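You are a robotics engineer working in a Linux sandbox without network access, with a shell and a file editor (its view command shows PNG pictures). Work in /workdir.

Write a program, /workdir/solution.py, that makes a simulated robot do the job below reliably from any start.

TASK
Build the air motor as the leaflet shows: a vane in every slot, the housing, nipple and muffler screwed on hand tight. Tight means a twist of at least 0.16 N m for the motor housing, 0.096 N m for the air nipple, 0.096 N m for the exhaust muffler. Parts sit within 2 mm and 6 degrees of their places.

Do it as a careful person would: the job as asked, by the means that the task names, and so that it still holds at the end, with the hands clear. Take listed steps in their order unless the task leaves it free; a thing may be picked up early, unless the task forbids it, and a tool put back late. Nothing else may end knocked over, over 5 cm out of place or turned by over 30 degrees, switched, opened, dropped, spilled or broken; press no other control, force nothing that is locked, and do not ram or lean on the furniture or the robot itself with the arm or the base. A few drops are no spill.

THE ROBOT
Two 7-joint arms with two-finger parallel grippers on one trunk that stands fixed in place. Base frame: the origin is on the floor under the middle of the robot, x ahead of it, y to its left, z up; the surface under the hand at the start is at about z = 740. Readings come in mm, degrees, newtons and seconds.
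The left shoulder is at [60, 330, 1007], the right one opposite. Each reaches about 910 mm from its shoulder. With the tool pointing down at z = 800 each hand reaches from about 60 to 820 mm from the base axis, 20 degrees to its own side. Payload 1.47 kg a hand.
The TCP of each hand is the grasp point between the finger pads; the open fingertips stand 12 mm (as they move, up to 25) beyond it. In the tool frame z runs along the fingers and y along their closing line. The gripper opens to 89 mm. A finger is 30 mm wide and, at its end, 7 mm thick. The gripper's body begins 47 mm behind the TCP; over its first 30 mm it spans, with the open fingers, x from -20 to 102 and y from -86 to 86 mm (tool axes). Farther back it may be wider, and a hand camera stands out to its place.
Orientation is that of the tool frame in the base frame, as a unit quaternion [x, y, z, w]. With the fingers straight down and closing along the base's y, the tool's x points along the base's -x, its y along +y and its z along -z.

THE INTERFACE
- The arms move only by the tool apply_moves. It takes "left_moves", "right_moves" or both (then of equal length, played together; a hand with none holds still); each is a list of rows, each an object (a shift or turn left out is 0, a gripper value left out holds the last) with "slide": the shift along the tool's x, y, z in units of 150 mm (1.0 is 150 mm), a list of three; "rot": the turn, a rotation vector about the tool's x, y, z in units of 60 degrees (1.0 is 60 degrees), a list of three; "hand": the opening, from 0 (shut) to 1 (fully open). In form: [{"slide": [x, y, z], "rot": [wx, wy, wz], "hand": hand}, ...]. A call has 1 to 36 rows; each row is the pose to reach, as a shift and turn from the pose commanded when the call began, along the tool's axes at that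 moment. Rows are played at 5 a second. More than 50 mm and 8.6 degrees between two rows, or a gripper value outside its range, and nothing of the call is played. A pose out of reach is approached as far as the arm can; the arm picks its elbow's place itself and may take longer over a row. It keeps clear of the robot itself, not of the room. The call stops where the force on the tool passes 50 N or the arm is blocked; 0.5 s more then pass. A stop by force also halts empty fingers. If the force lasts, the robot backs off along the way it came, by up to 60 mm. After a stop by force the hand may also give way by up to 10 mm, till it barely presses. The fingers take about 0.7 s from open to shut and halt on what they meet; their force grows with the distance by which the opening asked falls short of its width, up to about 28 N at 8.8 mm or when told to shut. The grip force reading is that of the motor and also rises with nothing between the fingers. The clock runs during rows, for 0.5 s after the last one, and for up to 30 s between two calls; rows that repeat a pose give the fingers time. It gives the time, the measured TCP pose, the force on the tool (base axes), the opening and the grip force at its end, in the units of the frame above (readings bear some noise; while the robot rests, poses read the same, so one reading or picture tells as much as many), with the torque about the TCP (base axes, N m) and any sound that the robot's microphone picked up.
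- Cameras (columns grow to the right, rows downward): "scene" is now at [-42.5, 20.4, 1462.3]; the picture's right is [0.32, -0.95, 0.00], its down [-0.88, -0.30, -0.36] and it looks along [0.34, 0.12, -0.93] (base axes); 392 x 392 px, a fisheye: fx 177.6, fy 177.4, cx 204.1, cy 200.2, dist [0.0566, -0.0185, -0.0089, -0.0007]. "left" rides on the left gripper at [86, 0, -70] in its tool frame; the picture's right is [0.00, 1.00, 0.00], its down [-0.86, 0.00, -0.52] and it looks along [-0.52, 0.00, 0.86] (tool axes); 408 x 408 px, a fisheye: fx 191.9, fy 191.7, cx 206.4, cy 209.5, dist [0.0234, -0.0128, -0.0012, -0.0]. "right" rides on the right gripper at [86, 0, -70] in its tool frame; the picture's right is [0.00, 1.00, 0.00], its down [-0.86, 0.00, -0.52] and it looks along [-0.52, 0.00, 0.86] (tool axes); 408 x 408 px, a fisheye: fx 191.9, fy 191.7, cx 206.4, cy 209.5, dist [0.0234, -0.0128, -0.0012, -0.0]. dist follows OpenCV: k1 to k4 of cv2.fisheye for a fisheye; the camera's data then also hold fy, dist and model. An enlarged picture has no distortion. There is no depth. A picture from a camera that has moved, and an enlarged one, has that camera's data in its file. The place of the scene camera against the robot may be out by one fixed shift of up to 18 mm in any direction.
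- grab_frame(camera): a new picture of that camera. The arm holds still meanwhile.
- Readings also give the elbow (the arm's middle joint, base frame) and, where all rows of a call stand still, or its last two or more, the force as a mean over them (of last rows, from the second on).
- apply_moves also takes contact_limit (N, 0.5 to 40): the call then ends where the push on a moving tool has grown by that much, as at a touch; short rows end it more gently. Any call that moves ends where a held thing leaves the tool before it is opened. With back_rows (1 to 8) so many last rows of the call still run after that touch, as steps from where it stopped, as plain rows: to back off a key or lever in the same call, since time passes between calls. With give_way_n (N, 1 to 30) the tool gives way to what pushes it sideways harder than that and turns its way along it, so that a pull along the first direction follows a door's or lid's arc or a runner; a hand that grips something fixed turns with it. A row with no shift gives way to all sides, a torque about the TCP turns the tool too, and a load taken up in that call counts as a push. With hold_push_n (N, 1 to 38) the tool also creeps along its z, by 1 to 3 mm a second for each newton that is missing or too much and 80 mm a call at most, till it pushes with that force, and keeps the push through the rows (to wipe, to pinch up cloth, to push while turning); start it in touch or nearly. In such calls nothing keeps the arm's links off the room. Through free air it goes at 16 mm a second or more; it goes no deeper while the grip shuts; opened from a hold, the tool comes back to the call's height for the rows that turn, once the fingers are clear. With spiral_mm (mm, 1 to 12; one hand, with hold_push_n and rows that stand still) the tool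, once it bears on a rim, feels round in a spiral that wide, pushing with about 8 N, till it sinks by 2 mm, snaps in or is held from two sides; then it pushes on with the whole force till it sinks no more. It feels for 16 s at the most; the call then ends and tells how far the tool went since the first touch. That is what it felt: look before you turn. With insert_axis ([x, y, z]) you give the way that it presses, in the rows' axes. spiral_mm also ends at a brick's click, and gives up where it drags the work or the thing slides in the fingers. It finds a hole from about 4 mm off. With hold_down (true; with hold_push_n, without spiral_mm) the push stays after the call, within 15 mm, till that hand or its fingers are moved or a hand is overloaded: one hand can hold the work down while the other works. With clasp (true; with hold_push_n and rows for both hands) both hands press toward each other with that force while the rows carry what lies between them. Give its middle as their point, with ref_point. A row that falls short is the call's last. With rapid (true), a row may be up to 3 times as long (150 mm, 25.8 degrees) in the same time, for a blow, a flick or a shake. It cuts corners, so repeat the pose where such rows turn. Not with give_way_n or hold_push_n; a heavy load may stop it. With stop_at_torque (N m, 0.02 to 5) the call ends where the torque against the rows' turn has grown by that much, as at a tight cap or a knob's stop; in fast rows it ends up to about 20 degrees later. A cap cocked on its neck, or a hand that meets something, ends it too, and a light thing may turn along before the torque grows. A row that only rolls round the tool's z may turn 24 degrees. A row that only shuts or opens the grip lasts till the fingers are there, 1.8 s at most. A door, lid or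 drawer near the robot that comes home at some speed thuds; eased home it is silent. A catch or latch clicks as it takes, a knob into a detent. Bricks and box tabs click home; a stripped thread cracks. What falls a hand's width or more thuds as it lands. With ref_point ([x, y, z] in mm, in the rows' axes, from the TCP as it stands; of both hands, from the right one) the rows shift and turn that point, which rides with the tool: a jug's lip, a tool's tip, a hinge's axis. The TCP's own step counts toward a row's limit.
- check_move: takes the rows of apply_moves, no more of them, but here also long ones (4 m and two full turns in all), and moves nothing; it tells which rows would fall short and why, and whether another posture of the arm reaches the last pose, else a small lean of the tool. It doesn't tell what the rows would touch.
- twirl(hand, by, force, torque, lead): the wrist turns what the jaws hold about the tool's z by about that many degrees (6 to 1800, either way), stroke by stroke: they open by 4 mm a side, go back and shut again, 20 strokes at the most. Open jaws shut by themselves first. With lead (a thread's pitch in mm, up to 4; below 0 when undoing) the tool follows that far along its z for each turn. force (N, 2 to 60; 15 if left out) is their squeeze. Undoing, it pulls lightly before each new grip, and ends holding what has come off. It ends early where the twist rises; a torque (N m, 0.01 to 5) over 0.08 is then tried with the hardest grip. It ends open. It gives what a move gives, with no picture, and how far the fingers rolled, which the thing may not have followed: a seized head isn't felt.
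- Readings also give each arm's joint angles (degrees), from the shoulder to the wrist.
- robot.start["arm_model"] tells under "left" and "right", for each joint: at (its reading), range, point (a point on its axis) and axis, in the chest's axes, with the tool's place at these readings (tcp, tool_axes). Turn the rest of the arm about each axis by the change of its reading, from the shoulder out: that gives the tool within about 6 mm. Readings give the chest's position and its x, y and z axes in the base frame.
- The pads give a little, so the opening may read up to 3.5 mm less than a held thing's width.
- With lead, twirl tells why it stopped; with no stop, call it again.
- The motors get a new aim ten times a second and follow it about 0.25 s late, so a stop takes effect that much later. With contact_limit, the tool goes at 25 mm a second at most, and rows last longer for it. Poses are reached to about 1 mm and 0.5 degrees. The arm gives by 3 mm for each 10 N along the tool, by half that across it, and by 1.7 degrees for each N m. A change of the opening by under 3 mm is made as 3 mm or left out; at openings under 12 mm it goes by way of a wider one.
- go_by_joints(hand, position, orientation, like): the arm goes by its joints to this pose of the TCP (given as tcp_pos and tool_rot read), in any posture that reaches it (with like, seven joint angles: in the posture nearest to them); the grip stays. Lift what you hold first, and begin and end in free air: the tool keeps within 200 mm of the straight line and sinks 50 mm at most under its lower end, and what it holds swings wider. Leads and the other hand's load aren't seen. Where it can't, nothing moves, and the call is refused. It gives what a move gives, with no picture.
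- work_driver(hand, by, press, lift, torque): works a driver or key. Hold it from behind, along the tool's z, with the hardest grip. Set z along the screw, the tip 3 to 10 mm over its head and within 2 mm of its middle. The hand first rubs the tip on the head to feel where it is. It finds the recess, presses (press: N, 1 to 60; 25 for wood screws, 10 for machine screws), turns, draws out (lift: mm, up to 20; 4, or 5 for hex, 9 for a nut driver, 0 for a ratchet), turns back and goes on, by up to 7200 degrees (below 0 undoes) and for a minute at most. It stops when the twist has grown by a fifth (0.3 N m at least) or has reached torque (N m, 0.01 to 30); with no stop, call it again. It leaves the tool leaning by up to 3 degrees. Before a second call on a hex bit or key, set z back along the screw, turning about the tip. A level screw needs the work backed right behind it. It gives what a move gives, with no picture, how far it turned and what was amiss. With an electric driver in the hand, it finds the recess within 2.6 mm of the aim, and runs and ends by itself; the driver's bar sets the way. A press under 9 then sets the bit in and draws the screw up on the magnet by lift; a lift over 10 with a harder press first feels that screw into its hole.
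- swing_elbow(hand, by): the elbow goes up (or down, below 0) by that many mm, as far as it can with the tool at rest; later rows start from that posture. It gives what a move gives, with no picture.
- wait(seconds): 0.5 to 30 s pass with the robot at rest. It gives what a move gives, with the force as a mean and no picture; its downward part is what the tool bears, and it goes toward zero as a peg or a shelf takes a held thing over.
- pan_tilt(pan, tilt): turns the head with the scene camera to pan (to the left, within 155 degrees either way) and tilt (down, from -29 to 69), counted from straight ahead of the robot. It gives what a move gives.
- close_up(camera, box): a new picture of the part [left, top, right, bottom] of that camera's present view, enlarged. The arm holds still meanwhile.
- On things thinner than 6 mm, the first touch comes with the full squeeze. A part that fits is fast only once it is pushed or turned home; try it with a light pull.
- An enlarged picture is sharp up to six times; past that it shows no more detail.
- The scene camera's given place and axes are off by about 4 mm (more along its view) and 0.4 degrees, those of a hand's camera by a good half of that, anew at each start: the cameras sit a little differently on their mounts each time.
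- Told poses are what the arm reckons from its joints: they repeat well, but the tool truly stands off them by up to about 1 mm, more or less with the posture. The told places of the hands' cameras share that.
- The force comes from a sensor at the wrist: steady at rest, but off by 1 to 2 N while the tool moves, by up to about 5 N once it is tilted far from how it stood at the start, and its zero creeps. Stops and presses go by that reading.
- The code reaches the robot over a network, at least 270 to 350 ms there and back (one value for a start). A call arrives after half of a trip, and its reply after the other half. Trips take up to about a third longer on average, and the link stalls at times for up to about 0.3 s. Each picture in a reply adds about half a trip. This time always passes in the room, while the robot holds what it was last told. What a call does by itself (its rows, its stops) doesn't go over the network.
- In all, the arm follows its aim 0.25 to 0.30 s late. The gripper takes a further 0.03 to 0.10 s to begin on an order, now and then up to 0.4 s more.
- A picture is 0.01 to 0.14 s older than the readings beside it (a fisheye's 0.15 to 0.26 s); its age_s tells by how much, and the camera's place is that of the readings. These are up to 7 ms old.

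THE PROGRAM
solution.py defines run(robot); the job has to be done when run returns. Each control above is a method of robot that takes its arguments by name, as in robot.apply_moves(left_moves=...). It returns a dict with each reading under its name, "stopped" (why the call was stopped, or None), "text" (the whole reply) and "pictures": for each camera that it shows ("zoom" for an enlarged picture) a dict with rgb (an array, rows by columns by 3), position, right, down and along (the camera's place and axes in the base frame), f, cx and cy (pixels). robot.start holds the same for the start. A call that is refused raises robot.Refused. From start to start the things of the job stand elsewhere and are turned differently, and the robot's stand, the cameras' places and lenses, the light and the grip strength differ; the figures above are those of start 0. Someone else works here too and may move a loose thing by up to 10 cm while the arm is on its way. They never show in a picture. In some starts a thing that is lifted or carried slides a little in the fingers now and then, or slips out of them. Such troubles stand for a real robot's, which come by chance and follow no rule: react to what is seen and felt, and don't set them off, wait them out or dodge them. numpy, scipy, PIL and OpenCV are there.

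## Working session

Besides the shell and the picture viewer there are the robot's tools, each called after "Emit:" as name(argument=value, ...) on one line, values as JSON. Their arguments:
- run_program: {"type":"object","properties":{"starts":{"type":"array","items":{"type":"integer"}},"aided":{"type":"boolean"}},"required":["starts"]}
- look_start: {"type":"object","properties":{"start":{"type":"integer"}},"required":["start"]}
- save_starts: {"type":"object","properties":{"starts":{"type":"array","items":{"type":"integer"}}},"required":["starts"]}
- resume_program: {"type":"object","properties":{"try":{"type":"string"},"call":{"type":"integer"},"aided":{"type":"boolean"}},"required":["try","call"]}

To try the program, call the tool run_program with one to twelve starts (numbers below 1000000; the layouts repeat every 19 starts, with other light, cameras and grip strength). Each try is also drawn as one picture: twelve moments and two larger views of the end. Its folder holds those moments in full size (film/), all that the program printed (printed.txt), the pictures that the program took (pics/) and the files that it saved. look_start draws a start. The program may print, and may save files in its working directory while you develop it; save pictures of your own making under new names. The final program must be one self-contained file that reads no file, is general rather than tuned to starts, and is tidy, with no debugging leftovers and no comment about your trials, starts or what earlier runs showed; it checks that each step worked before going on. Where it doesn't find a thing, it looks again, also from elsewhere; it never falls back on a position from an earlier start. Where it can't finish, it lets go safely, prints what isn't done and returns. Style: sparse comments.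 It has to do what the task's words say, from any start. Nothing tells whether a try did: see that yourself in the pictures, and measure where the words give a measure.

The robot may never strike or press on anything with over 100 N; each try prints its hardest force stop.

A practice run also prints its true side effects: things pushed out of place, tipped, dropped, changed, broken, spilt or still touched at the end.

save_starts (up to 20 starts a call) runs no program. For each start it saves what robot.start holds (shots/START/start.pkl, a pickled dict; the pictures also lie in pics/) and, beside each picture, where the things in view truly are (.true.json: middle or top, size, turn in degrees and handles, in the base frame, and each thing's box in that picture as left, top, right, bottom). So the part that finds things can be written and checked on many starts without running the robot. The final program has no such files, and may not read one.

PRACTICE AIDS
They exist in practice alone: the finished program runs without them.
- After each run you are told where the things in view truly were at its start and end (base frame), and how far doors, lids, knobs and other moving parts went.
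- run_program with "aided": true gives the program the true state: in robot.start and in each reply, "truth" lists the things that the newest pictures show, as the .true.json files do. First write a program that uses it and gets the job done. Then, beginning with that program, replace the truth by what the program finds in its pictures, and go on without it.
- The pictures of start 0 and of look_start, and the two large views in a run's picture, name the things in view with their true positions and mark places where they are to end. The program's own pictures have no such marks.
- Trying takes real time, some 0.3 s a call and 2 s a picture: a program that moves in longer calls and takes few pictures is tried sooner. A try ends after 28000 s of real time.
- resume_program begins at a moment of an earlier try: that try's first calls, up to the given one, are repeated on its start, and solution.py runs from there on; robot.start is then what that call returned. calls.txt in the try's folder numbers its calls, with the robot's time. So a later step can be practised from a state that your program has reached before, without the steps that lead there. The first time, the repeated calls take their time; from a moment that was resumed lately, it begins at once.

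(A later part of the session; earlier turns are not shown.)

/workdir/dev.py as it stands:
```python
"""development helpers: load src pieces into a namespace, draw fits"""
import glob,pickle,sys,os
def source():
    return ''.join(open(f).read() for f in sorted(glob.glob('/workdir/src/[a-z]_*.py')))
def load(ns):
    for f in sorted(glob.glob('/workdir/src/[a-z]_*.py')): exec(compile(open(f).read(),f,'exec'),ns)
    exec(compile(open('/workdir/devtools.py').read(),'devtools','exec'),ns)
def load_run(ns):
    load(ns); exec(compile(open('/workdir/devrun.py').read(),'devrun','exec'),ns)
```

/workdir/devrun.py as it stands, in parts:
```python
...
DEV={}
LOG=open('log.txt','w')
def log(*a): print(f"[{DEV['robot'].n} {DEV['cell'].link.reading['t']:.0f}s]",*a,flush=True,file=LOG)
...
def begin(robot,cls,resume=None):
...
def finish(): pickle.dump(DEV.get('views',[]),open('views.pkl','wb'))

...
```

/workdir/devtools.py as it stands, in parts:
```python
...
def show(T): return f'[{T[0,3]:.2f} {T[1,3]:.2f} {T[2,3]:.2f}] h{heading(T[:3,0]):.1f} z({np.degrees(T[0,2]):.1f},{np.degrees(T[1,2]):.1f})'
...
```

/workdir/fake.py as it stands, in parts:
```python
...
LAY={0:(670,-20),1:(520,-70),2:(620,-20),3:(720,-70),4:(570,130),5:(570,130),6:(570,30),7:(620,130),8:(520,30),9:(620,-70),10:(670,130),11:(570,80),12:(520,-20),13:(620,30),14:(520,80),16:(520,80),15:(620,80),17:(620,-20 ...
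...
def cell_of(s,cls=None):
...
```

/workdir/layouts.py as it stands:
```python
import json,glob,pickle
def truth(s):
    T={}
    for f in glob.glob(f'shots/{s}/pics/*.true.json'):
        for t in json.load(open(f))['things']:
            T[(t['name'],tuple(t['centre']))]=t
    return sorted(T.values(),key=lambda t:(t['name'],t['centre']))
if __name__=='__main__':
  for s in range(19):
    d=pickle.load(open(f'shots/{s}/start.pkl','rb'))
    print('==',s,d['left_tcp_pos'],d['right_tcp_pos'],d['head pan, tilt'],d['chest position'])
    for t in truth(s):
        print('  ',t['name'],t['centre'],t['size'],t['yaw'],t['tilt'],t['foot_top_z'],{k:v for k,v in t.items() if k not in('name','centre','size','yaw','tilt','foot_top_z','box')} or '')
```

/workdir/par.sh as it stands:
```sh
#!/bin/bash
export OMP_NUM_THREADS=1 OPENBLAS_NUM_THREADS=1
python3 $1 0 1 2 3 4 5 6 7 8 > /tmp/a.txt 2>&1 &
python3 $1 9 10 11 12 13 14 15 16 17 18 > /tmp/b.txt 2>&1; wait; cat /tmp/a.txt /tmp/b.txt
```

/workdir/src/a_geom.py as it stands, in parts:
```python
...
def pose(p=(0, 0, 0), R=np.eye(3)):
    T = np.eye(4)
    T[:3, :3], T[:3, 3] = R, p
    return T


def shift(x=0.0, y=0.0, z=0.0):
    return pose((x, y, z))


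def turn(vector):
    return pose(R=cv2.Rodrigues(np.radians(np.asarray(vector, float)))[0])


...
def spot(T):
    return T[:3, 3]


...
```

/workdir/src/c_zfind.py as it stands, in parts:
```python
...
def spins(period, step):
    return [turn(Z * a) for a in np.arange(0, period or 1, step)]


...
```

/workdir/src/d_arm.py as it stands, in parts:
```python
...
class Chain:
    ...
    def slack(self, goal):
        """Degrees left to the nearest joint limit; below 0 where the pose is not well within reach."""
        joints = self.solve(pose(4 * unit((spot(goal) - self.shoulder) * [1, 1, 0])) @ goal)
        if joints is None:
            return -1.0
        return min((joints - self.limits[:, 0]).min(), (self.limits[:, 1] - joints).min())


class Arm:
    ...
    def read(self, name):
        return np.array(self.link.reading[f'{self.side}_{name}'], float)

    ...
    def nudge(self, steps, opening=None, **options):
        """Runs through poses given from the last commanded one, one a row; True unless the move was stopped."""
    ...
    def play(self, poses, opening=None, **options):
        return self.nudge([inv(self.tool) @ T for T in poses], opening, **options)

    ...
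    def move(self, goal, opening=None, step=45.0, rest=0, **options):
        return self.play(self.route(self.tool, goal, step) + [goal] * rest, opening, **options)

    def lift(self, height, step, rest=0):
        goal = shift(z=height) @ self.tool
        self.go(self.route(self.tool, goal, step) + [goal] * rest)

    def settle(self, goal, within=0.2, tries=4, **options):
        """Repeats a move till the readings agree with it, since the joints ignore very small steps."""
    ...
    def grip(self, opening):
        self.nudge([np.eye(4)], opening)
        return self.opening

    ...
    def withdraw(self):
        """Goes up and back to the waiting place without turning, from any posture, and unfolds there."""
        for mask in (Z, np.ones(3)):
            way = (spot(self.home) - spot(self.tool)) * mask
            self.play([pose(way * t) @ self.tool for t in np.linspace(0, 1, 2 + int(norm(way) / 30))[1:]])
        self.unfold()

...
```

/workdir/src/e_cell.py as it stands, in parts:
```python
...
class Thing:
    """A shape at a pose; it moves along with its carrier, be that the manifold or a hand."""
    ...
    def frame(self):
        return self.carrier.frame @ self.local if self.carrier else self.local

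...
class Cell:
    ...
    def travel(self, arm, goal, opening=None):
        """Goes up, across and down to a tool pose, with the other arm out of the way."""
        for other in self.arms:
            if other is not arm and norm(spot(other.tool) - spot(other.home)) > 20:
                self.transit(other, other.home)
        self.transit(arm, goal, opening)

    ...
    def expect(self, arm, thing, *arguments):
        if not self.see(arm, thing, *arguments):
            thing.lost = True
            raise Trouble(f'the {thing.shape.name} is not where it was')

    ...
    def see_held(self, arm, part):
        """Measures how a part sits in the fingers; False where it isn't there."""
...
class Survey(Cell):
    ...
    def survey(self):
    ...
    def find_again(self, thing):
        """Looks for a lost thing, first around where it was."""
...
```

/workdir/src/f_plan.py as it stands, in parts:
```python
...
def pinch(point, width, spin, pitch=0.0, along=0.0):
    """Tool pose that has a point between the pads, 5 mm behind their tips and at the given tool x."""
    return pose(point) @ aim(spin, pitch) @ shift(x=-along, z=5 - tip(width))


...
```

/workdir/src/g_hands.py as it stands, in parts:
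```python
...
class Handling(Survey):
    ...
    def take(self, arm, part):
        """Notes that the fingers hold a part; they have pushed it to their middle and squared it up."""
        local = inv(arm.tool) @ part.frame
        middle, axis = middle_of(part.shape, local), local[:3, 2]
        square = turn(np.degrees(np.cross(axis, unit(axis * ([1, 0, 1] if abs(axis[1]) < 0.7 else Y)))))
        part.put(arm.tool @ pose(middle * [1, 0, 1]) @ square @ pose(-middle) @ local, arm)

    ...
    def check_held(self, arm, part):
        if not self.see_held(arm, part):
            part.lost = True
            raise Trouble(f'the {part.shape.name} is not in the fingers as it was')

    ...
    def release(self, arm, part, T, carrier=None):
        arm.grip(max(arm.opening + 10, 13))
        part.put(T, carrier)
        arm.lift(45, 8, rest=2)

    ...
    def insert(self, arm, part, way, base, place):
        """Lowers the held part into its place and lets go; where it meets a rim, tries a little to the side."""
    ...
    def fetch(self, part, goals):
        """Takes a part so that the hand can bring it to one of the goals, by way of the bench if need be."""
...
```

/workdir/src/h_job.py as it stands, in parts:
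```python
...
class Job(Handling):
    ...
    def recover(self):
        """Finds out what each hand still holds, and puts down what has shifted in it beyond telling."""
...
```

```bash
cd /workdir && sed -n '180,200p;282,320p' runs/023_start27/log.txt | cut -c1-200; cat runs/023_start27/printed.txt | tail -5; python3 - <<'E'
import pickle
d=pickle.load(open('/workdir/shots/8/start.pkl','rb')); print(d.keys())
E
```

```text
[351 569s] grip off [ 0.09  0.13 -0.63] [ 0.2  0.2 -0. ] F [ 0.3 -0.5  0. ] 2.9 
[353 571s] SOUND ['heard: thud']
[353 571s] STOP stopped in row 12 (left hand): the held thing left the tool; the commanded pose is now the measured one
[353 574s] TROUBLE the left arm stopped on its way: stopped in row 12 (left hand): the held thing left the tool; the commanded pose is now the measured one
[360 583s] confirm vane 0.84 [443.20 236.37 741.67] h29.8 z(28.5,-49.7) d [0. 0. 0.] r [ 0. -0. -0.]
[361 583s] confirm vane 0.55 [548.17 402.82 741.15] h-17.1 z(-14.8,-47.4) d [0. 0. 0.] r [0. 0. 0.]
[362 583s] confirm vane 0.54 [424.27 364.87 754.00] h1.1 z(0.0,0.0) d [0. 0. 0.] r [-0. -0. -0.]
[363 583s] confirm vane 0.77 [387.69 344.22 758.89] h1.8 z(0.3,-57.3) d [0. 0. 0.] r [-0.  0. -0.]
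[372 599s] inspect vane 0.73 [443.09 235.95 740.24] h31.2 z(29.6,-49.0) seed [452.06 220.93 740.  ]
[372 599s] plan vane left [460.41 225.95 765.20] h31.2 z(4.0,1.7) [397.43 64.41 766.82] h31.2 z(4.0,1.7)
[375 612s] see vane 0.88 [442.67 236.70 740.50] h30.0 z(28.7,-49.6) d [-0.42  0.75  0.26] r [-0.4  1.9 -1.1]
[381 621s] down off [-0.4   0.03  0.52] [-0.1 -0.3  0.1] F [ 0.4  0.5 -0.1] 
[384 626s] touch off [-0.1  -1.07 -1.18] [0.1 0.  0.1] F [-0.2  0.3  0.3] stopped in row 9 (left hand): the force on the tool changed by as much as was asked; the commanded pose now lies on the row's 
[385 626s] STOP stopped in row 1 (left hand): the held thing left the tool; the commanded pose is now the measured one
[385 628s] grip off [ 1.3  -1.67  2.22] [0.  0.1 0.1] F [-0.6  0.2  1.5] 0.0 stopped in row 1 (left hand): the held thing left the tool; the commanded pose is now the measured one
[385 628s] TROUBLE the fingers missed the vane
[387 630s] plan vane left [418.79 292.76 796.03] h0.2 z(0.0,-0.0) [540.38 42.28 834.62] h30.4 z(-0.1,-0.1)
[390 637s] see vane 0.92 [409.99 292.93 743.90] h0.2 z(-0.1,0.1) d [ 0.2  18.2   3.91] r [-0.1 -0.1  0. ]
[396 646s] down off [-0.75 -0.3  -0.04] [-0.2  0.2 -0.3] F [-0.1  0.2  0. ] 
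[399 650s] grip off [0.25 0.1  0.36] [-0.2  0.2 -0.3] F [ 0.3 -0.2  0.3] 2.9 
[402 657s] held vane 0.67 [520.63 44.64 835.12] h90.6 z(-0.4,1.0) d [-0.99  0.    0.12] r [ 0.  -0.9 -0. ]
[527 832s] ===== 9 vane 6
[527 832s] STATE 
[527 832s] plan vane left [460.07 204.26 767.29] h122.5 z(-18.7,35.9) [409.70 319.52 783.80] h90.2 z(0.1,-40.5)
[530 844s] see vane 0.81 [440.40 245.70 740.61] h29.6 z(28.3,-49.8) d [-2.27  8.99  0.11] r [ 0.2 -0.3 -0.5]
[530 844s] TROUBLE the vane has moved
[532 847s] plan vane left [457.39 213.03 767.40] h122.4 z(-18.2,36.2) [409.70 319.52 783.80] h90.2 z(0.1,-40.5)
[535 851s] see vane 0.77 [440.33 245.63 740.53] h29.5 z(28.2,-49.9) d [-0.07 -0.07 -0.08] r [-0.7 -0.2 -0.1]
[537 856s] down off [ 0.46  0.17 -0.65] [ 0.1 -0.  -0.2] F [-0.1  0.4  0.2] 
[540 860s] touch off [0.66 0.17 1.15] [-0.3 -0.1  0.3] F [0.2 0.5 0.9] stopped in row 3 (left hand): the force on the tool changed by as much as was asked; the commanded pose now lies on the row's lin
[541 861s] grip off [0.76 0.17 1.25] [-0.4 -0.2  0.3] F [0.3 0.2 0.8] 10.4 
[543 862s] STOP stopped in row 24 (left hand): the held thing left the tool; the commanded pose is now the measured one
[543 868s] TROUBLE the left arm stopped on its way: stopped in row 24 (left hand): the held thing left the tool; the commanded pose is now the measured one
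[544 868s] SOUND ['heard: thud']
[550 881s] confirm vane 0.42 [546.80 402.64 745.18] h-24.5 z(-20.7,-45.2) d [0. 0. 0.] r [0. 0. 0.]
[551 881s] confirm vane 0.66 [387.45 268.10 754.00] h90.6 z(0.1,-0.0) d [0. 0. 0.] r [-0. -0. -0.]
[552 881s] confirm vane 0.59 [387.58 373.05 754.00] h89.8 z(0.1,-0.0) d [0. 0. 0.] r [ 0.  0. -0.]
[561 896s] inspect vane 0.43 [387.39 287.22 750.34] h105.3 z(-1.3,-57.2) seed [387.48 268.1  754.  ]
[570 911s] inspect vane 0.48 [387.80 388.73 749.39] h96.4 z(-0.4,-57.3) seed [387.6  373.05 754.  ]
[570 911s] TROUBLE no hand can bring the vane to its place
[575 922s] confirm vane 0.51 [549.34 396.63 745.10] h-118.0 z(-44.0,22.9) d [0. 0. 0.] r [ 0.  0. -0.]
[576 922s] confirm vane 0.76 [383.43 228.88 758.93] h-128.6 z(13.4,55.7) d [0. 0. 0.] r [ 0. -0. -0.]
[577 922s] confirm vane 0.69 [387.09 312.71 758.99] h-179.4 z(-0.4,-57.3) d [0. 0. 0.] r [0. 0. 0.]
[586 936s] inspect vane 0.38 [381.90 273.42 749.39] h-29.9 z(0.1,-57.3) seed [387.59 246.19 754.  ]
[595 951s] inspect vane 0.35 [387.55 298.85 749.33] h-177.8 z(5.8,-57.0) seed [386.96 294.91 754.  ]
[604 968s] inspect vane 0.28 [550.60 396.95 740.47] h-134.5 z(-37.6,35.3) seed [535.69 403.76 744.  ]
[608 976s] confirm vane 0.62 [545.75 404.09 746.71] h-105.8 z(-47.0,13.4) d [0. 0. 0.] r [ 0. -0. -0.]
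[609 976s] confirm vane 0.54 [387.21 319.70 747.20] h-170.9 z(-8.9,49.0) d [0. 0. 0.] r [ 0.  0. -0.]
[610 976s] confirm vane 0.58 [388.46 365.37 742.81] h-170.7 z(-9.0,48.3) d [0. 0. 0.] r [-0. -0. -0.]
[619 991s] inspect vane 0.42 [387.92 389.72 750.93] h64.7 z(-0.2,-57.3) seed [385.65 380.36 742.  ]
[628 1007s] inspect vane 0.38 [385.50 321.02 739.21] h-99.1 z(3.4,57.0) seed [384.46 334.93 746.  ]
[633 1018s] confirm vane 0.57 [420.51 -223.81 752.00] h127.0 z(0.0,-0.1) d [0. 0. 0.] r [ 0. -0.  0.]
[634 1018s] confirm vane 0.59 [506.96 -321.13 753.21] h-2.5 z(-3.1,-49.8) d [0. 0. 0.] r [ 0.  0. -0.]
[635 1018s] confirm vane 0.28 [518.82 -286.85 757.18] h66.8 z(14.3,55.5) d [0. 0. 0.] r [ 0.  0. -0.]
[644 1033s] inspect vane 0.30 [499.93 -307.69 764.73] h3.1 z(-0.0,-57.3) seed [ 505.99 -336.6   752.  ]
[653 1050s] inspect vane 0.47 [394.06 -239.97 746.12] h136.8 z(37.4,41.7) seed [ 420.52 -223.83  752.  ]
[653 1050s] TROUBLE no hand can bring the vane to its place
[657 1058s] confirm vane 0.37 [506.82 -358.82 755.48] h-179.9 z(-0.1,57.3) d [0. 0. 0.] r [ 0. -0. -0.]
[658 1058s] confirm vane 0.29 [521.20 -285.98 756.60] h-107.6 z(16.1,55.0) d [0. 0. 0.] r [ 0. -0.  0.]
[659 1058s] confirm vane 0.49 [506.26 -102.85 755.45] h-0.1 z(-0.1,-57.3) d [0. 0. 0.] r [ 0. -0.  0.]
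Not done: vane 6 and all after it (the vane is not where it was).
steps 9 troubles 12
dict_keys(['stopped', 'text', 't', 'left_tcp_pos', 'left_tool_rot', 'left_ft_force', 'left_ft_torque', 'left_opening', 'left_grasp_force', 'left_joint angles', 'left_elbow', 'right_tcp_pos', 'right_tool_rot', 'right_ft_force', 'right_ft_torque', 'right_opening', 'right_grasp_force', 'right_joint angles', 'right_elbow', 'chest position', 'chest axes', 'head pan, tilt', 'pictures', 'arm_model'])
```

```bash
cd /workdir && cat > t14.py <<'E'
from fake import *
import sys,time
for s in map(int,sys.argv[1:]):
    c=cell_of(s,Job); M=c.the(MANIFOLD); o=f'{s} {LAY[s]}: '
    if s==3: M.put(shift(-40)@M.frame)
    for arm in c.arms:
        for h in(31+8.5,82+8.5,125+8.5,140):
            o+=f" {arm.side[0]}{h:.0f}:{max(arm.chain.slack(M.frame@pinch(Z*h,26,sp)) for sp in range(0,360,45)):.0f}"
    for b in c.all(BEARING):
        o+=' | '+' '.join(f"{arm.side[0]}{max(arm.chain.slack(b.frame@pinch(Z*60,26,sp)) for sp in range(0,360,45)):.0f}" for arm in c.arms)
    print(o,flush=True)
E
./par.sh t14.py; ./par.sh t8.py
```

```text
0 (670, -20):  l40:52 l90:48 l134:39 l140:37 r40:63 r90:61 r134:56 r140:55 | l-1 r80 | l-1 r81
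1 (520, -70):  l40:79 l90:84 l134:87 l140:87 r40:68 r90:69 r134:72 r140:73 | l-1 r56 | l-1 r55
2 (620, -20):  l40:69 l90:73 l134:69 l140:69 r40:73 r90:77 r134:78 r140:77 | l-1 r82 | l-1 r81
3 (720, -70):  l40:-1 l90:-1 l134:-1 l140:-1 r40:66 r90:68 r134:64 r140:63 | l-1 r68 | l-1 r69
4 (570, 130):  l40:72 l90:74 l134:77 l140:77 r40:62 r90:59 r134:54 r140:53 | l71 r82 | l51 r76
5 (570, 130):  l40:72 l90:74 l134:77 l140:77 r40:62 r90:59 r134:54 r140:53 | l71 r82 | l51 r76
6 (570, 30):  l40:83 l90:87 l134:89 l140:90 r40:77 r90:81 r134:83 r140:83 | l-1 r72 | l-1 r69
7 (620, 130):  l40:82 l90:87 l134:90 l140:90 r40:-1 r90:-1 r134:-1 r140:-1 | l48 r81 | l-1 r85
8 (520, 30):  l40:73 l90:75 l134:77 l140:78 r40:83 r90:84 r134:87 r140:88 | l54 r60 | l-1 r57
9 (620, -70):  l40:61 l90:59 l134:54 l140:53 r40:78 r90:82 r134:85 r140:85 | l-1 r81 | l-1 r80
10 (670, 130):  l40:73 l90:77 l134:77 l140:77 r40:-1 r90:-1 r134:-1 r140:-1 | l-1 r70 | l-1 r75
11 (570, 80):  l40:78 l90:80 l134:82 l140:83 r40:70 r90:74 r134:72 r140:71 | l54 r76 | l-1 r72
12 (520, -20):  l40:81 l90:83 l134:85 l140:86 r40:74 r90:76 r134:79 r140:79 | l-1 r57 | l-1 r56
13 (620, 30):  l40:75 l90:78 l134:80 l140:79 r40:68 r90:71 r134:67 r140:66 | l-1 r85 | l-1 r82
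14 (520, 80):  l40:66 l90:68 l134:71 l140:71 r40:78 r90:82 r134:85 r140:85 | l72 r64 | l51 r60
15 (620, 80):  l40:79 l90:83 l134:86 l140:86 r40:58 r90:55 r134:49 r140:48 | l-1 r85 | l-1 r85
16 (520, 80):  l40:66 l90:68 l134:71 l140:71 r40:78 r90:82 r134:85 r140:86 | l72 r64 | l51 r60
17 (620, -20):  l40:69 l90:73 l134:70 l140:69 r40:73 r90:77 r134:78 r140:77 | l-1 r82 | l-1 r80
18 (670, 80):  l40:69 l90:73 l134:70 l140:69 r40:-1 r90:-1 r134:-1 r140:-1 | l-1 r74 | l-1 r78
0:  bea r90>90/0 lin l31>-255/0 rot r-93>-90/0 van l-180>-45/0 van l-180>15/0 van l-180>-105/0 van r0>75/15 van r-180>-165/0 van r-180>-225/0 end l-20>-195/0 bea r60>60/0 hou r63>60/0 [r92] nip r47>-15/45 [l54] muf r-151>30/37 [r54] 16s
1:  bea r90>90/0 lin r-46>75/0 rot r-97>-90/0 van l-180>-135/0 van l0>-15/0 van l0>45/0 van l-180>-255/0 van l0>-75/0 van l0>-15/0* end l-33>-255/0 bea r15>15/0 hou r-153>-150/0 [r92] nip r-33>57/0 => nip l57>-30/37 [r54] muf r-127>-127/6 => muf l53>30/37 [r54] 21s
2:  bea r90>90/0 lin l33>-120/0 rot l-90>-90/0 van l-180>-240/0 van l-180>60/0 van l0>-0/0 van l0>-60/0 van l-180>-120/0 van l0>-0/0* end l-146>90/0 bea r45>45/0 hou r58>60/0 [r92] nip r-125>-30/37 [l54] muf r-102>30/37 [r54] 19s
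3:  SLIDE r[-28   0   0] bea r90>90/0 lin r-176>-90/0 rot r-269>90/0 van l-180>-0/15 van l0>-60/15 van r0>60/15 van r0>-240/15 van r0>-180/0 van r-180>-120/0 end l61>-75/15 bea r-255>-255/0 hou r59>60/0 [r92] nip r-97>-37/-15* => nip r-127>-30/37 [r54] muf r-199>-79/6 => muf r-259>30/37 [r54] 27s
4:  bea l90>-240/-15 lin l73>45/0 rot l-1>-0/0 van l0>30/0 van l0>-90/0 van l-180>90/0 van l-180>-30/15 van l-180>30/0* van l-180>-30/15* end l-236>-225/0 bea r0>-0/0 hou r-49>-45/0 [r70] nip r-62>-30/37 [l54] muf l-186>30/37 [l54] 20s
5:  bea l-90>-90/0 lin l-36>-240/0 rot l-91>-90/0 van l0>45/0 van l-180>-135/0 van l-180>-255/0 van l-180>-75/0 van l-180>-195/0* van l-180>-195/-15 end l-152>-90/0 bea r60>60/0 hou l53>60/0 [l92] nip l87>-30/37 [l54] muf r-89>30/37 [l54] 16s
6:  bea r90>90/0 lin l-142>-240/0 rot r-267>-270/0 van l-180>-135/0 van l-180>-255/0 van l-180>45/0 van l-180>-15/0 van l0>-75/0 van l0>-15/0* end l-35>75/0 bea r60>60/0 hou l-59>-60/0 [l92] nip l-182>-30/37 [l54] muf r-255>45/37 [r54] 15s
7:  bea l90>90/0 lin l-128>-240/0 rot l-263>-270/0 van l0>30/0 van l-180>-150/0 van l-180>-210/0 van l-180>-90/0 van l-180>90/0 van l-180>-30/15 end l-33>90/0 bea r30>30/15 hou l-101>-105/0 [l92] nip l-151>-30/37 [l54] muf l-238>30/37 [l54] 16s
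8:  bea r90>90/0 lin l11>-240/0 rot r-83>-90/0 van l-180>-150/0 van l-180>-210/0 van l-180>-90/0 van l0>30/0 van l0>90/0 van r0>-30/0 end l-266>-255/0 bea r60>60/0 hou r8>15/0 [l92] nip l-142>-45/37 [l54] muf l-145>15/37 [r54] 15s
9:  bea r90>90/0 lin r-156>90/0 rot r-264>90/0 van l-180>-150/0 van l0>30/0 van l0>-90/0 van l0>90/0 van r0>-30/0 van r-180>-210/0 end l-184>90/0 bea r60>60/0 hou r59>60/0 [r92] nip r-254>-30/37 [r54] muf r-35>-35/6 => muf r-215>30/37 [r54] 17s
10:  bea l90>-255/-15 lin l31>-105/0 rot r-141>-135/-15 van l0>-30/0 van l0>30/0 van l-180>-150/0 van l-180>-210/0 van l-180>-90/0 van l-180>90/0 end l25>-255/0 bea r-150>-150/-15 hou l-110>-105/0 [l92] nip l-153>-30/37 [l54] muf r-141>45/37 [l54] 19s
11:  bea r90>90/0 lin l23>75/0 rot r-96>-90/0 van l0>15/0 van l-180>-165/0 van l-180>-225/0 van l-180>75/0 van l-180>-45/0 van l-180>-105/0 end l-84>90/0 bea r0>-0/0 hou l-98>-105/0 [l92] nip l-185>-30/37 [l54] muf r-58>30/37 [l54] 19s
12:  bea r90>90/0 lin l-74>-255/0 rot r-90>-90/0 van l-180>-150/0 van l-180>-210/0 van l0>30/0 van l0>-90/0 van l0>90/0 van r0>-30/0 end l-244>-105/0 bea r45>45/0 hou r-62>-60/0 [r92] nip r-157>-30/37 [l54] muf r-181>-121/6 => muf r59>45/37 [r54] 23s
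13:  bea r-255>-255/0 lin l-46>-45/0 rot r-88>-90/0 van l-180>-240/0 van l-180>60/0 van l-180>-0/0 van l-180>-120/0 van l0>-60/0 van l0>-0/0* end l-91>-255/0 bea r-255>-255/0 hou l-245>-240/0 [r70] nip l-252>-30/37 [l54] muf r-127>-127/6 => muf l53>30/37 [r54] 22s
14:  bea r90>90/0 lin l-201>90/0 rot l88>90/0 van l0>15/0 van l-180>-165/0 van l-180>-225/0 van l-180>-45/0 van l-180>75/0 van l-180>-105/0 end l-89>90/0 bea r0>-0/0 hou l65>60/0 [l92] nip r-84>-30/37 [l54] muf l32>30/45 [l54] 17s
15:  bea r90>90/0 lin l-182>90/0 rot l-86>-90/0 van l-180>-165/0 van l-180>-225/0 van l-180>75/0 van l-180>-45/0 van l-180>15/0 van l-180>-105/0 end l40>90/0 bea r-255>-255/0 hou r61>60/0 [l92] nip r-86>-30/37 [l54] muf r-3>-3/0* => muf r-93>45/37 [l54] 16s
16:  bea r60>75/0 lin l-111>90/0 rot r-94>-90/0 van l0>30/0 van l-180>-150/0 van l-180>-210/0 van l-180>-90/0 van l-180>90/0 van r0>-30/0 end l-135>90/0 bea r0>-0/0 hou r64>60/0 [l92] nip r-123>-123/0 => nip l-123>-30/37 [l54] muf r-187>-127/6 => muf l53>30/37 [l54] 18s
17:  bea r90>90/0 lin l-227>90/0 rot r89>-270/0 van l-180>-135/0 van l-180>-255/0 van l0>-15/0 van l0>45/0 van l0>-75/0 van l0>-15/0* end l25>-90/0 bea r45>45/0 hou r67>60/0 [r92] nip l-259>-30/37 [l54] muf r-38>30/37 [r54] 15s
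18:  bea r60>75/15 lin l-183>90/0 rot r45>45/15 van l-180>-180/0 van l-180>-240/0 van l-180>60/0 van l-180>0/0 van l-180>-120/0 van l-180>-60/0 end l-48>-90/0 bea r-150>-150/-15 hou l54>60/0 [l92] nip r-160>-130/0 => nip l50>-30/37 [l54] muf r63>63/-6 => muf l63>30/37 [l54] 18s
```

```bash
cd /workdir && cat > solution.py <<'E'
import sys,os; sys.path.insert(0,'/workdir')
import dev; dev.load_run(globals())
def tru(name): return [(np.round(t['centre'],2).tolist(),t.get('tilt')) for t in truth() or [] if t['name']==name]
def bearings(c):
    arm=c.arms[1]; b=c.all(BEARING)[0]; seat=b.local.copy(); rack=b.carrier
    for pitch,along,levels in((0,0,(4.0,5.0,5.6,6.2)),(15,9,(4.0,5.0,5.8)),(15,11.5,(5.0,))):
        def tool(z,w): return b.frame@pinch(Z*(z+5),w,90,pitch,along)
        c.travel(arm,shift(z=40)@tool(8,16),16); c.expect(arm,b,12)
        arm.move(shift(z=8)@tool(8,16),rest=1); arm.settle(shift(z=8)@tool(8,16),.4)
        arm.play([shift(z=z)@tool(8,16) for z in np.arange(7,-4,-1.)],contact_limit=4)
        dz=spot(arm.tool)[2]-spot(tool(8,16))[2]; log('TOUCH',pitch,along,round(dz,2),arm.read('ft_force'),arm.opening,tru('motor bearing'))
        arm.lift(3,3); arm.grip(36)
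        for level in levels:
            T=shift(z=dz)@tool(level,26); arm.move(T,step=2,rest=1); arm.settle(T,.25)
            e=spot(arm.tool)-spot(T); w=arm.grip(0); log('GRIP',pitch,along,level,e,w,c.link.reading['stopped'])
            if w>22:
                c.take(arm,b); ok=arm.move(shift(z=3)@arm.tool,step=1.5,rest=2); c.see_held(arm,b); log(tru('motor bearing'))
                arm.play([shift(z=-z)@arm.tool for z in np.arange(1,12,1.)],contact_limit=12); log('PUSH',spot(arm.tool)-spot(T),arm.read('ft_force'),arm.opening)
                c.see_held(arm,b); log(tru('motor bearing'))
            arm.grip(36); b.carrier,b.local=rack,seat
        arm.lift(45,8)
def vanes(c):
    vane=c.all(VANE)[0]; home=vane.frame
    for k,(place,yaw) in enumerate([((500,50),20),((480,-10),100),((520,90),-40)]):
      try:
        goal=shift(c.centre[0]-130,c.centre[1]+place[1]+20,748)@turn(Z*yaw)
        log('======== drop',show(goal))
        if vane.carrier not in c.arms: c.fetch(vane,[(goal,0)])
        arm=vane.carrier
        c.travel(arm,shift(z=4)@goal@turn(X*20)@inv(vane.local)); c.release(arm,vane,goal); vane.lost=True
        c.find_again(vane); log(tru('rotor vane'))
        c.fetch(vane,[(home@F,0) for F in spins(360,180)]); arm=vane.carrier; log('FETCHED',arm.side,arm.opening)
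        c.check_held(arm,vane); log(show(vane.frame),tru('rotor vane'))
      except Trouble as t:
        log('TROUBLE',t); c.recover()
        if vane.lost: c.find_again(vane)
def servo(c):
    rng=np.random.default_rng(0); arm=c.arms[0]
    for P,yaw in(((520,30,900),0),((670,-20,900),-150),((620,130,900),-60)):
        G=pose(P)@aim(yaw); c.travel(arm,shift(z=40)@G)
        for k in range(4):
            g=pose(np.r_[rng.uniform(-2,2,2),0])@G; out=[]
            arm.move(shift(z=36)@G,rest=2)
            for z in(24,18,12,6,0):
                arm.move(shift(z=z)@g,step=2,rest=2); out.append((spot(arm.tool)-spot(shift(z=z)@g)).round(1).tolist())
            log('STAGES',P,out)
        arm.move(shift(z=20)@G,rest=2)
        for ax in(X,Y):
            out=[]; p0=spot(arm.tool)
            for s in[1]*7+[-1]*7:
                arm.nudge([pose(arm.tool[:3,:3].T@ax*0.3*s)]*2); out.append((spot(arm.tool)-p0).round(1).tolist())
            log('STEPS',P,ax,out)
def run(robot):
    c=begin(robot,Job,None); DEV['cap']=480; print(os.getcwd())
    try:
        m=[t for t in robot.start['truth'] if t['name']=='motor manifold']; print(m)
        x,y=m[0]['centre'][:2] if m else (0,0)
        if x>650:
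            for arm in c.arms: arm.withdraw()
            c.centre=np.array([x,y,740.]); c.things=[Thing(LEAFLET,shift(900,300,740))]; servo(c)
        else:
            c.survey(); (bearings if x<560 else vanes)(c)
    except Exception: traceback.print_exc(file=LOG); print('CRASH')
    finish()
E
python3 - <<'E'
import json,glob
for s in (16,17,18):
    for f in glob.glob(f'/workdir/shots/{s}/pics/*.true.json'):
        d=json.load(open(f)); d=d if isinstance(d,list) else d.get('things',d)
        print(s,f[-20:],[t for t in d if 'manifold' in t['name']])
E
cat layouts.py | head -20
```

```text
16 /000_scene.true.json [{'name': 'motor manifold', 'centre': [520.0, 80.0, 777.0], 'size': [164.0, 66.0, 75.0], 'yaw': -90.0, 'tilt': 0, 'foot_top_z': [740.0, 815.0], 'box': [168, 185, 201, 200]}]
16 /000_right.true.json [{'name': 'motor manifold', 'centre': [520.0, 80.0, 777.0], 'size': [164.0, 66.0, 75.0], 'yaw': -90.0, 'tilt': 0, 'foot_top_z': [740.0, 815.0], 'box': [286, 177, 346, 206]}]
16 s/000_left.true.json [{'name': 'motor manifold', 'centre': [520.0, 80.0, 777.0], 'size': [164.0, 66.0, 75.0], 'yaw': -90.0, 'tilt': 0, 'foot_top_z': [740.0, 815.0], 'box': [122, 178, 201, 212]}]
17 /000_scene.true.json [{'name': 'motor manifold', 'centre': [620.0, -20.0, 777.0], 'size': [164.0, 66.0, 75.0], 'yaw': -90.0, 'tilt': 0, 'foot_top_z': [740.0, 815.0], 'box': [199, 201, 230, 216]}]
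17 /000_right.true.json [{'name': 'motor manifold', 'centre': [620.0, -20.0, 777.0], 'size': [164.0, 66.0, 75.0], 'yaw': -90.0, 'tilt': 0, 'foot_top_z': [740.0, 815.0], 'box': [259, 201, 337, 241]}]
17 s/000_left.true.json [{'name': 'motor manifold', 'centre': [620.0, -20.0, 777.0], 'size': [164.0, 66.0, 75.0], 'yaw': -90.0, 'tilt': 0, 'foot_top_z': [740.0, 815.0], 'box': [130, 227, 191, 256]}]
18 /000_scene.true.json [{'name': 'motor manifold', 'centre': [670.0, 80.0, 777.0], 'size': [164.0, 66.0, 75.0], 'yaw': -90.0, 'tilt': 0, 'foot_top_z': [740.0, 815.0], 'box': [191, 216, 222, 232]}]
18 /000_right.true.json [{'name': 'motor manifold', 'centre': [670.0, 80.0, 777.0], 'size': [164.0, 66.0, 75.0], 'yaw': -90.0, 'tilt': 0, 'foot_top_z': [740.0, 815.0], 'box': [390, 226, 420, 253]}]
18 s/000_left.true.json [{'name': 'motor manifold', 'centre': [670.0, 80.0, 777.0], 'size': [164.0, 66.0, 75.0], 'yaw': -90.0, 'tilt': 0, 'foot_top_z': [740.0, 815.0], 'box': [126, 241, 188, 279]}]
import json,glob,pickle
def truth(s):
    T={}
    for f in glob.glob(f'shots/{s}/pics/*.true.json'):
        for t in json.load(open(f))['things']:
            T[(t['name'],tuple(t['centre']))]=t
    return sorted(T.values(),key=lambda t:(t['name'],t['centre']))
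if __name__=='__main__':
  for s in range(19):
    d=pickle.load(open(f'shots/{s}/start.pkl','rb'))
    print('==',s,d['left_tcp_pos'],d['right_tcp_pos'],d['head pan, tilt'],d['chest position'])
    for t in truth(s):
        print('  ',t['name'],t['centre'],t['size'],t['yaw'],t['tilt'],t['foot_top_z'],{k:v for k,v in t.items() if k not in('name','centre','size','yaw','tilt','foot_top_z','box')} or '')
```

Emit:
run_program(starts=[16,17,18], aided=true)

```text
start 16: the program ran to its end; ended at 160 s after 96 calls; force stops 0; side effects: none; picture: runs/027_start16/film.png
truly, at the start (base frame, mm): motor bearing middle [530.0, -133.0, 768.0], turned -90.0 degrees; motor bearing middle [530.0, -189.0, 768.0], turned -90.0 degrees; cylinder liner middle [318.0, 320.0, 758.0], turned 69.0 degrees; slotted rotor middle [428.0, -270.0, 780.0], turned -34.0 degrees; rotor vane middle [410.0, 415.0, 762.0], turned 0.0 degrees; rotor vane middle [410.0, 379.0, 762.0], turned 0.0 degrees; rotor vane middle [410.0, 343.0, 762.0], turned 0.0 degrees; rotor vane middle [410.0, 307.0, 762.0], turned 0.0 degrees; rotor vane middle [410.0, 271.0, 762.0], turned 0.0 degrees; rotor vane middle [410.0, 235.0, 762.0], turned 0.0 degrees; end plate middle [362.0, 153.0, 747.0], turned 45.0 degrees; motor housing middle [436.0, -166.0, 774.0], turned 79.0 degrees; air nipple middle [586.0, -268.0, 748.0], turned -33.0 degrees; exhaust muffler middle [549.0, -347.0, 748.0], turned 83.0 degrees; motor manifold middle [520.0, 80.0, 777.0], turned -90.0 degrees; motor leaflet middle [707.0, 371.0, 873.0], turned -81.0 degrees
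truly, at the end (base frame, mm): motor bearing middle [554.0, -134.0, 760.0], turned -99.0 degrees; motor bearing middle [530.0, -189.0, 768.0], turned -90.0 degrees; cylinder liner middle [318.0, 320.0, 758.0], turned 69.0 degrees; slotted rotor middle [428.0, -270.0, 780.0], turned -34.0 degrees; rotor vane middle [410.0, 415.0, 762.0], turned 0.0 degrees; rotor vane middle [410.0, 379.0, 762.0], turned 0.0 degrees; rotor vane middle [410.0, 343.0, 762.0], turned 0.0 degrees; rotor vane middle [410.0, 307.0, 762.0], turned 0.0 degrees; end plate middle [362.0, 153.0, 747.0], turned 45.0 degrees; motor housing middle [436.0, -166.0, 774.0], turned 79.0 degrees; air nipple middle [586.0, -268.0, 748.0], turned -33.0 degrees; exhaust muffler middle [549.0, -347.0, 748.0], turned 83.0 degrees; fuse leaflet middle [726.0, -140.0, 873.0], turned 90.0 degrees; motor manifold middle [520.0, 80.0, 777.0], turned -90.0 degrees; filter lid middle [395.0, 750.0, 754.0], turned -90.0 degrees; oil dipstick middle [535.0, 732.0, 785.0], turned -90.0 degrees
/workdir/runs/027_start16
[{'name': 'motor manifold', 'centre': [520.0, 80.0, 777.0], 'size': [164.0, 66.0, 75.0], 'yaw': -90.0, 'tilt': 0, 'foot_top_z': [740.0, 815.0]}]
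CRASH

start 17: the program ran to its end; ended at 192 s after 112 calls; force stops 0; side effects: none; picture: runs/027_start17/film.png
truly, at the start (base frame, mm): motor bearing middle [630.0, -233.0, 768.0], turned -90.0 degrees; motor bearing middle [630.0, -289.0, 768.0], turned -90.0 degrees; cylinder liner middle [402.0, 129.0, 758.0], turned -47.0 degrees; slotted rotor middle [448.0, -9.0, 780.0], turned 164.0 degrees; rotor vane middle [510.0, 315.0, 762.0], turned 0.0 degrees; rotor vane middle [510.0, 279.0, 762.0], turned 0.0 degrees; rotor vane middle [510.0, 243.0, 762.0], turned 0.0 degrees; rotor vane middle [510.0, 207.0, 762.0], turned 0.0 degrees; rotor vane middle [510.0, 171.0, 762.0], turned 0.0 degrees; rotor vane middle [510.0, 135.0, 762.0], turned 0.0 degrees; end plate middle [651.0, 323.0, 747.0], turned 25.0 degrees; motor housing middle [515.0, -136.0, 774.0], turned -158.0 degrees; air nipple middle [503.0, -281.0, 748.0], turned -169.0 degrees; exhaust muffler middle [417.0, -299.0, 748.0], turned 52.0 degrees; motor manifold middle [620.0, -20.0, 777.0], turned -90.0 degrees; fuse leaflet middle [826.0, -240.0, 873.0], turned 90.0 degrees
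truly, at the end (base frame, mm): motor bearing middle [630.0, -233.0, 768.0], turned -90.0 degrees; motor bearing middle [630.0, -289.0, 768.0], turned -90.0 degrees; cylinder liner middle [402.0, 129.0, 758.0], turned -47.0 degrees; slotted rotor middle [448.0, -9.0, 780.0], turned 164.0 degrees; rotor vane middle [502.0, 34.0, 745.0], turned 21.0 degrees; end plate middle [651.0, 323.0, 747.0], turned 25.0 degrees; motor housing middle [515.0, -136.0, 774.0], turned -158.0 degrees; air nipple middle [503.0, -281.0, 748.0], turned -169.0 degrees; exhaust muffler middle [417.0, -299.0, 748.0], turned 52.0 degrees; motor manifold middle [620.0, -20.0, 777.0], turned -90.0 degrees; motor leaflet middle [807.0, 202.0, 873.0], turned -91.0 degrees; fuse leaflet middle [826.0, -240.0, 873.0], turned 90.0 degrees
/workdir/runs/027_start17
[{'name': 'motor manifold', 'centre': [620.0, -20.0, 777.0], 'size': [164.0, 66.0, 75.0], 'yaw': -90.0, 'tilt': 0, 'foot_top_z': [740.0, 815.0]}]

start 18: the program ran to its end; ended at 274 s after 168 calls; force stops 0; side effects: none; picture: runs/027_start18/film.png
truly, at the start (base frame, mm): motor bearing middle [680.0, -133.0, 768.0], turned -90.0 degrees; motor bearing middle [680.0, -189.0, 768.0], turned -90.0 degrees; cylinder liner middle [651.0, 326.0, 758.0], turned -3.0 degrees; slotted rotor middle [622.0, -285.0, 780.0], turned 60.0 degrees; rotor vane middle [560.0, 415.0, 762.0], turned 0.0 degrees; rotor vane middle [560.0, 379.0, 762.0], turned 0.0 degrees; end plate middle [574.0, 106.0, 747.0], turned -48.0 degrees; motor housing middle [555.0, -79.0, 774.0], turned -21.0 degrees; air nipple middle [541.0, -157.0, 748.0], turned 110.0 degrees; exhaust muffler middle [692.0, -335.0, 748.0], turned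 153.0 degrees; motor manifold middle [670.0, 80.0, 777.0], turned -90.0 degrees
truly, at the end (base frame, mm): motor bearing middle [680.0, -133.0, 768.0], turned -90.0 degrees; motor bearing middle [680.0, -189.0, 768.0], turned -90.0 degrees; cylinder liner middle [651.0, 326.0, 758.0], turned -3.0 degrees; slotted rotor middle [622.0, -285.0, 780.0], turned 60.0 degrees; rotor vane middle [560.0, 415.0, 762.0], turned 0.0 degrees; rotor vane middle [560.0, 379.0, 762.0], turned 0.0 degrees; end plate middle [574.0, 106.0, 747.0], turned -48.0 degrees; motor housing middle [555.0, -79.0, 774.0], turned -21.0 degrees; air nipple middle [541.0, -157.0, 748.0], turned 110.0 degrees; exhaust muffler middle [692.0, -335.0, 748.0], turned 153.0 degrees; motor manifold middle [670.0, 80.0, 777.0], turned -90.0 degrees; motor leaflet middle [908.0, 304.0, 873.0], turned -96.0 degrees; fuse leaflet middle [876.0, -140.0, 873.0], turned 90.0 degrees
/workdir/runs/027_start18
[{'name': 'motor manifold', 'centre': [670.0, 80.0, 777.0], 'size': [164.0, 66.0, 75.0], 'yaw': -90.0, 'tilt': 0, 'foot_top_z': [740.0, 815.0]}]
```

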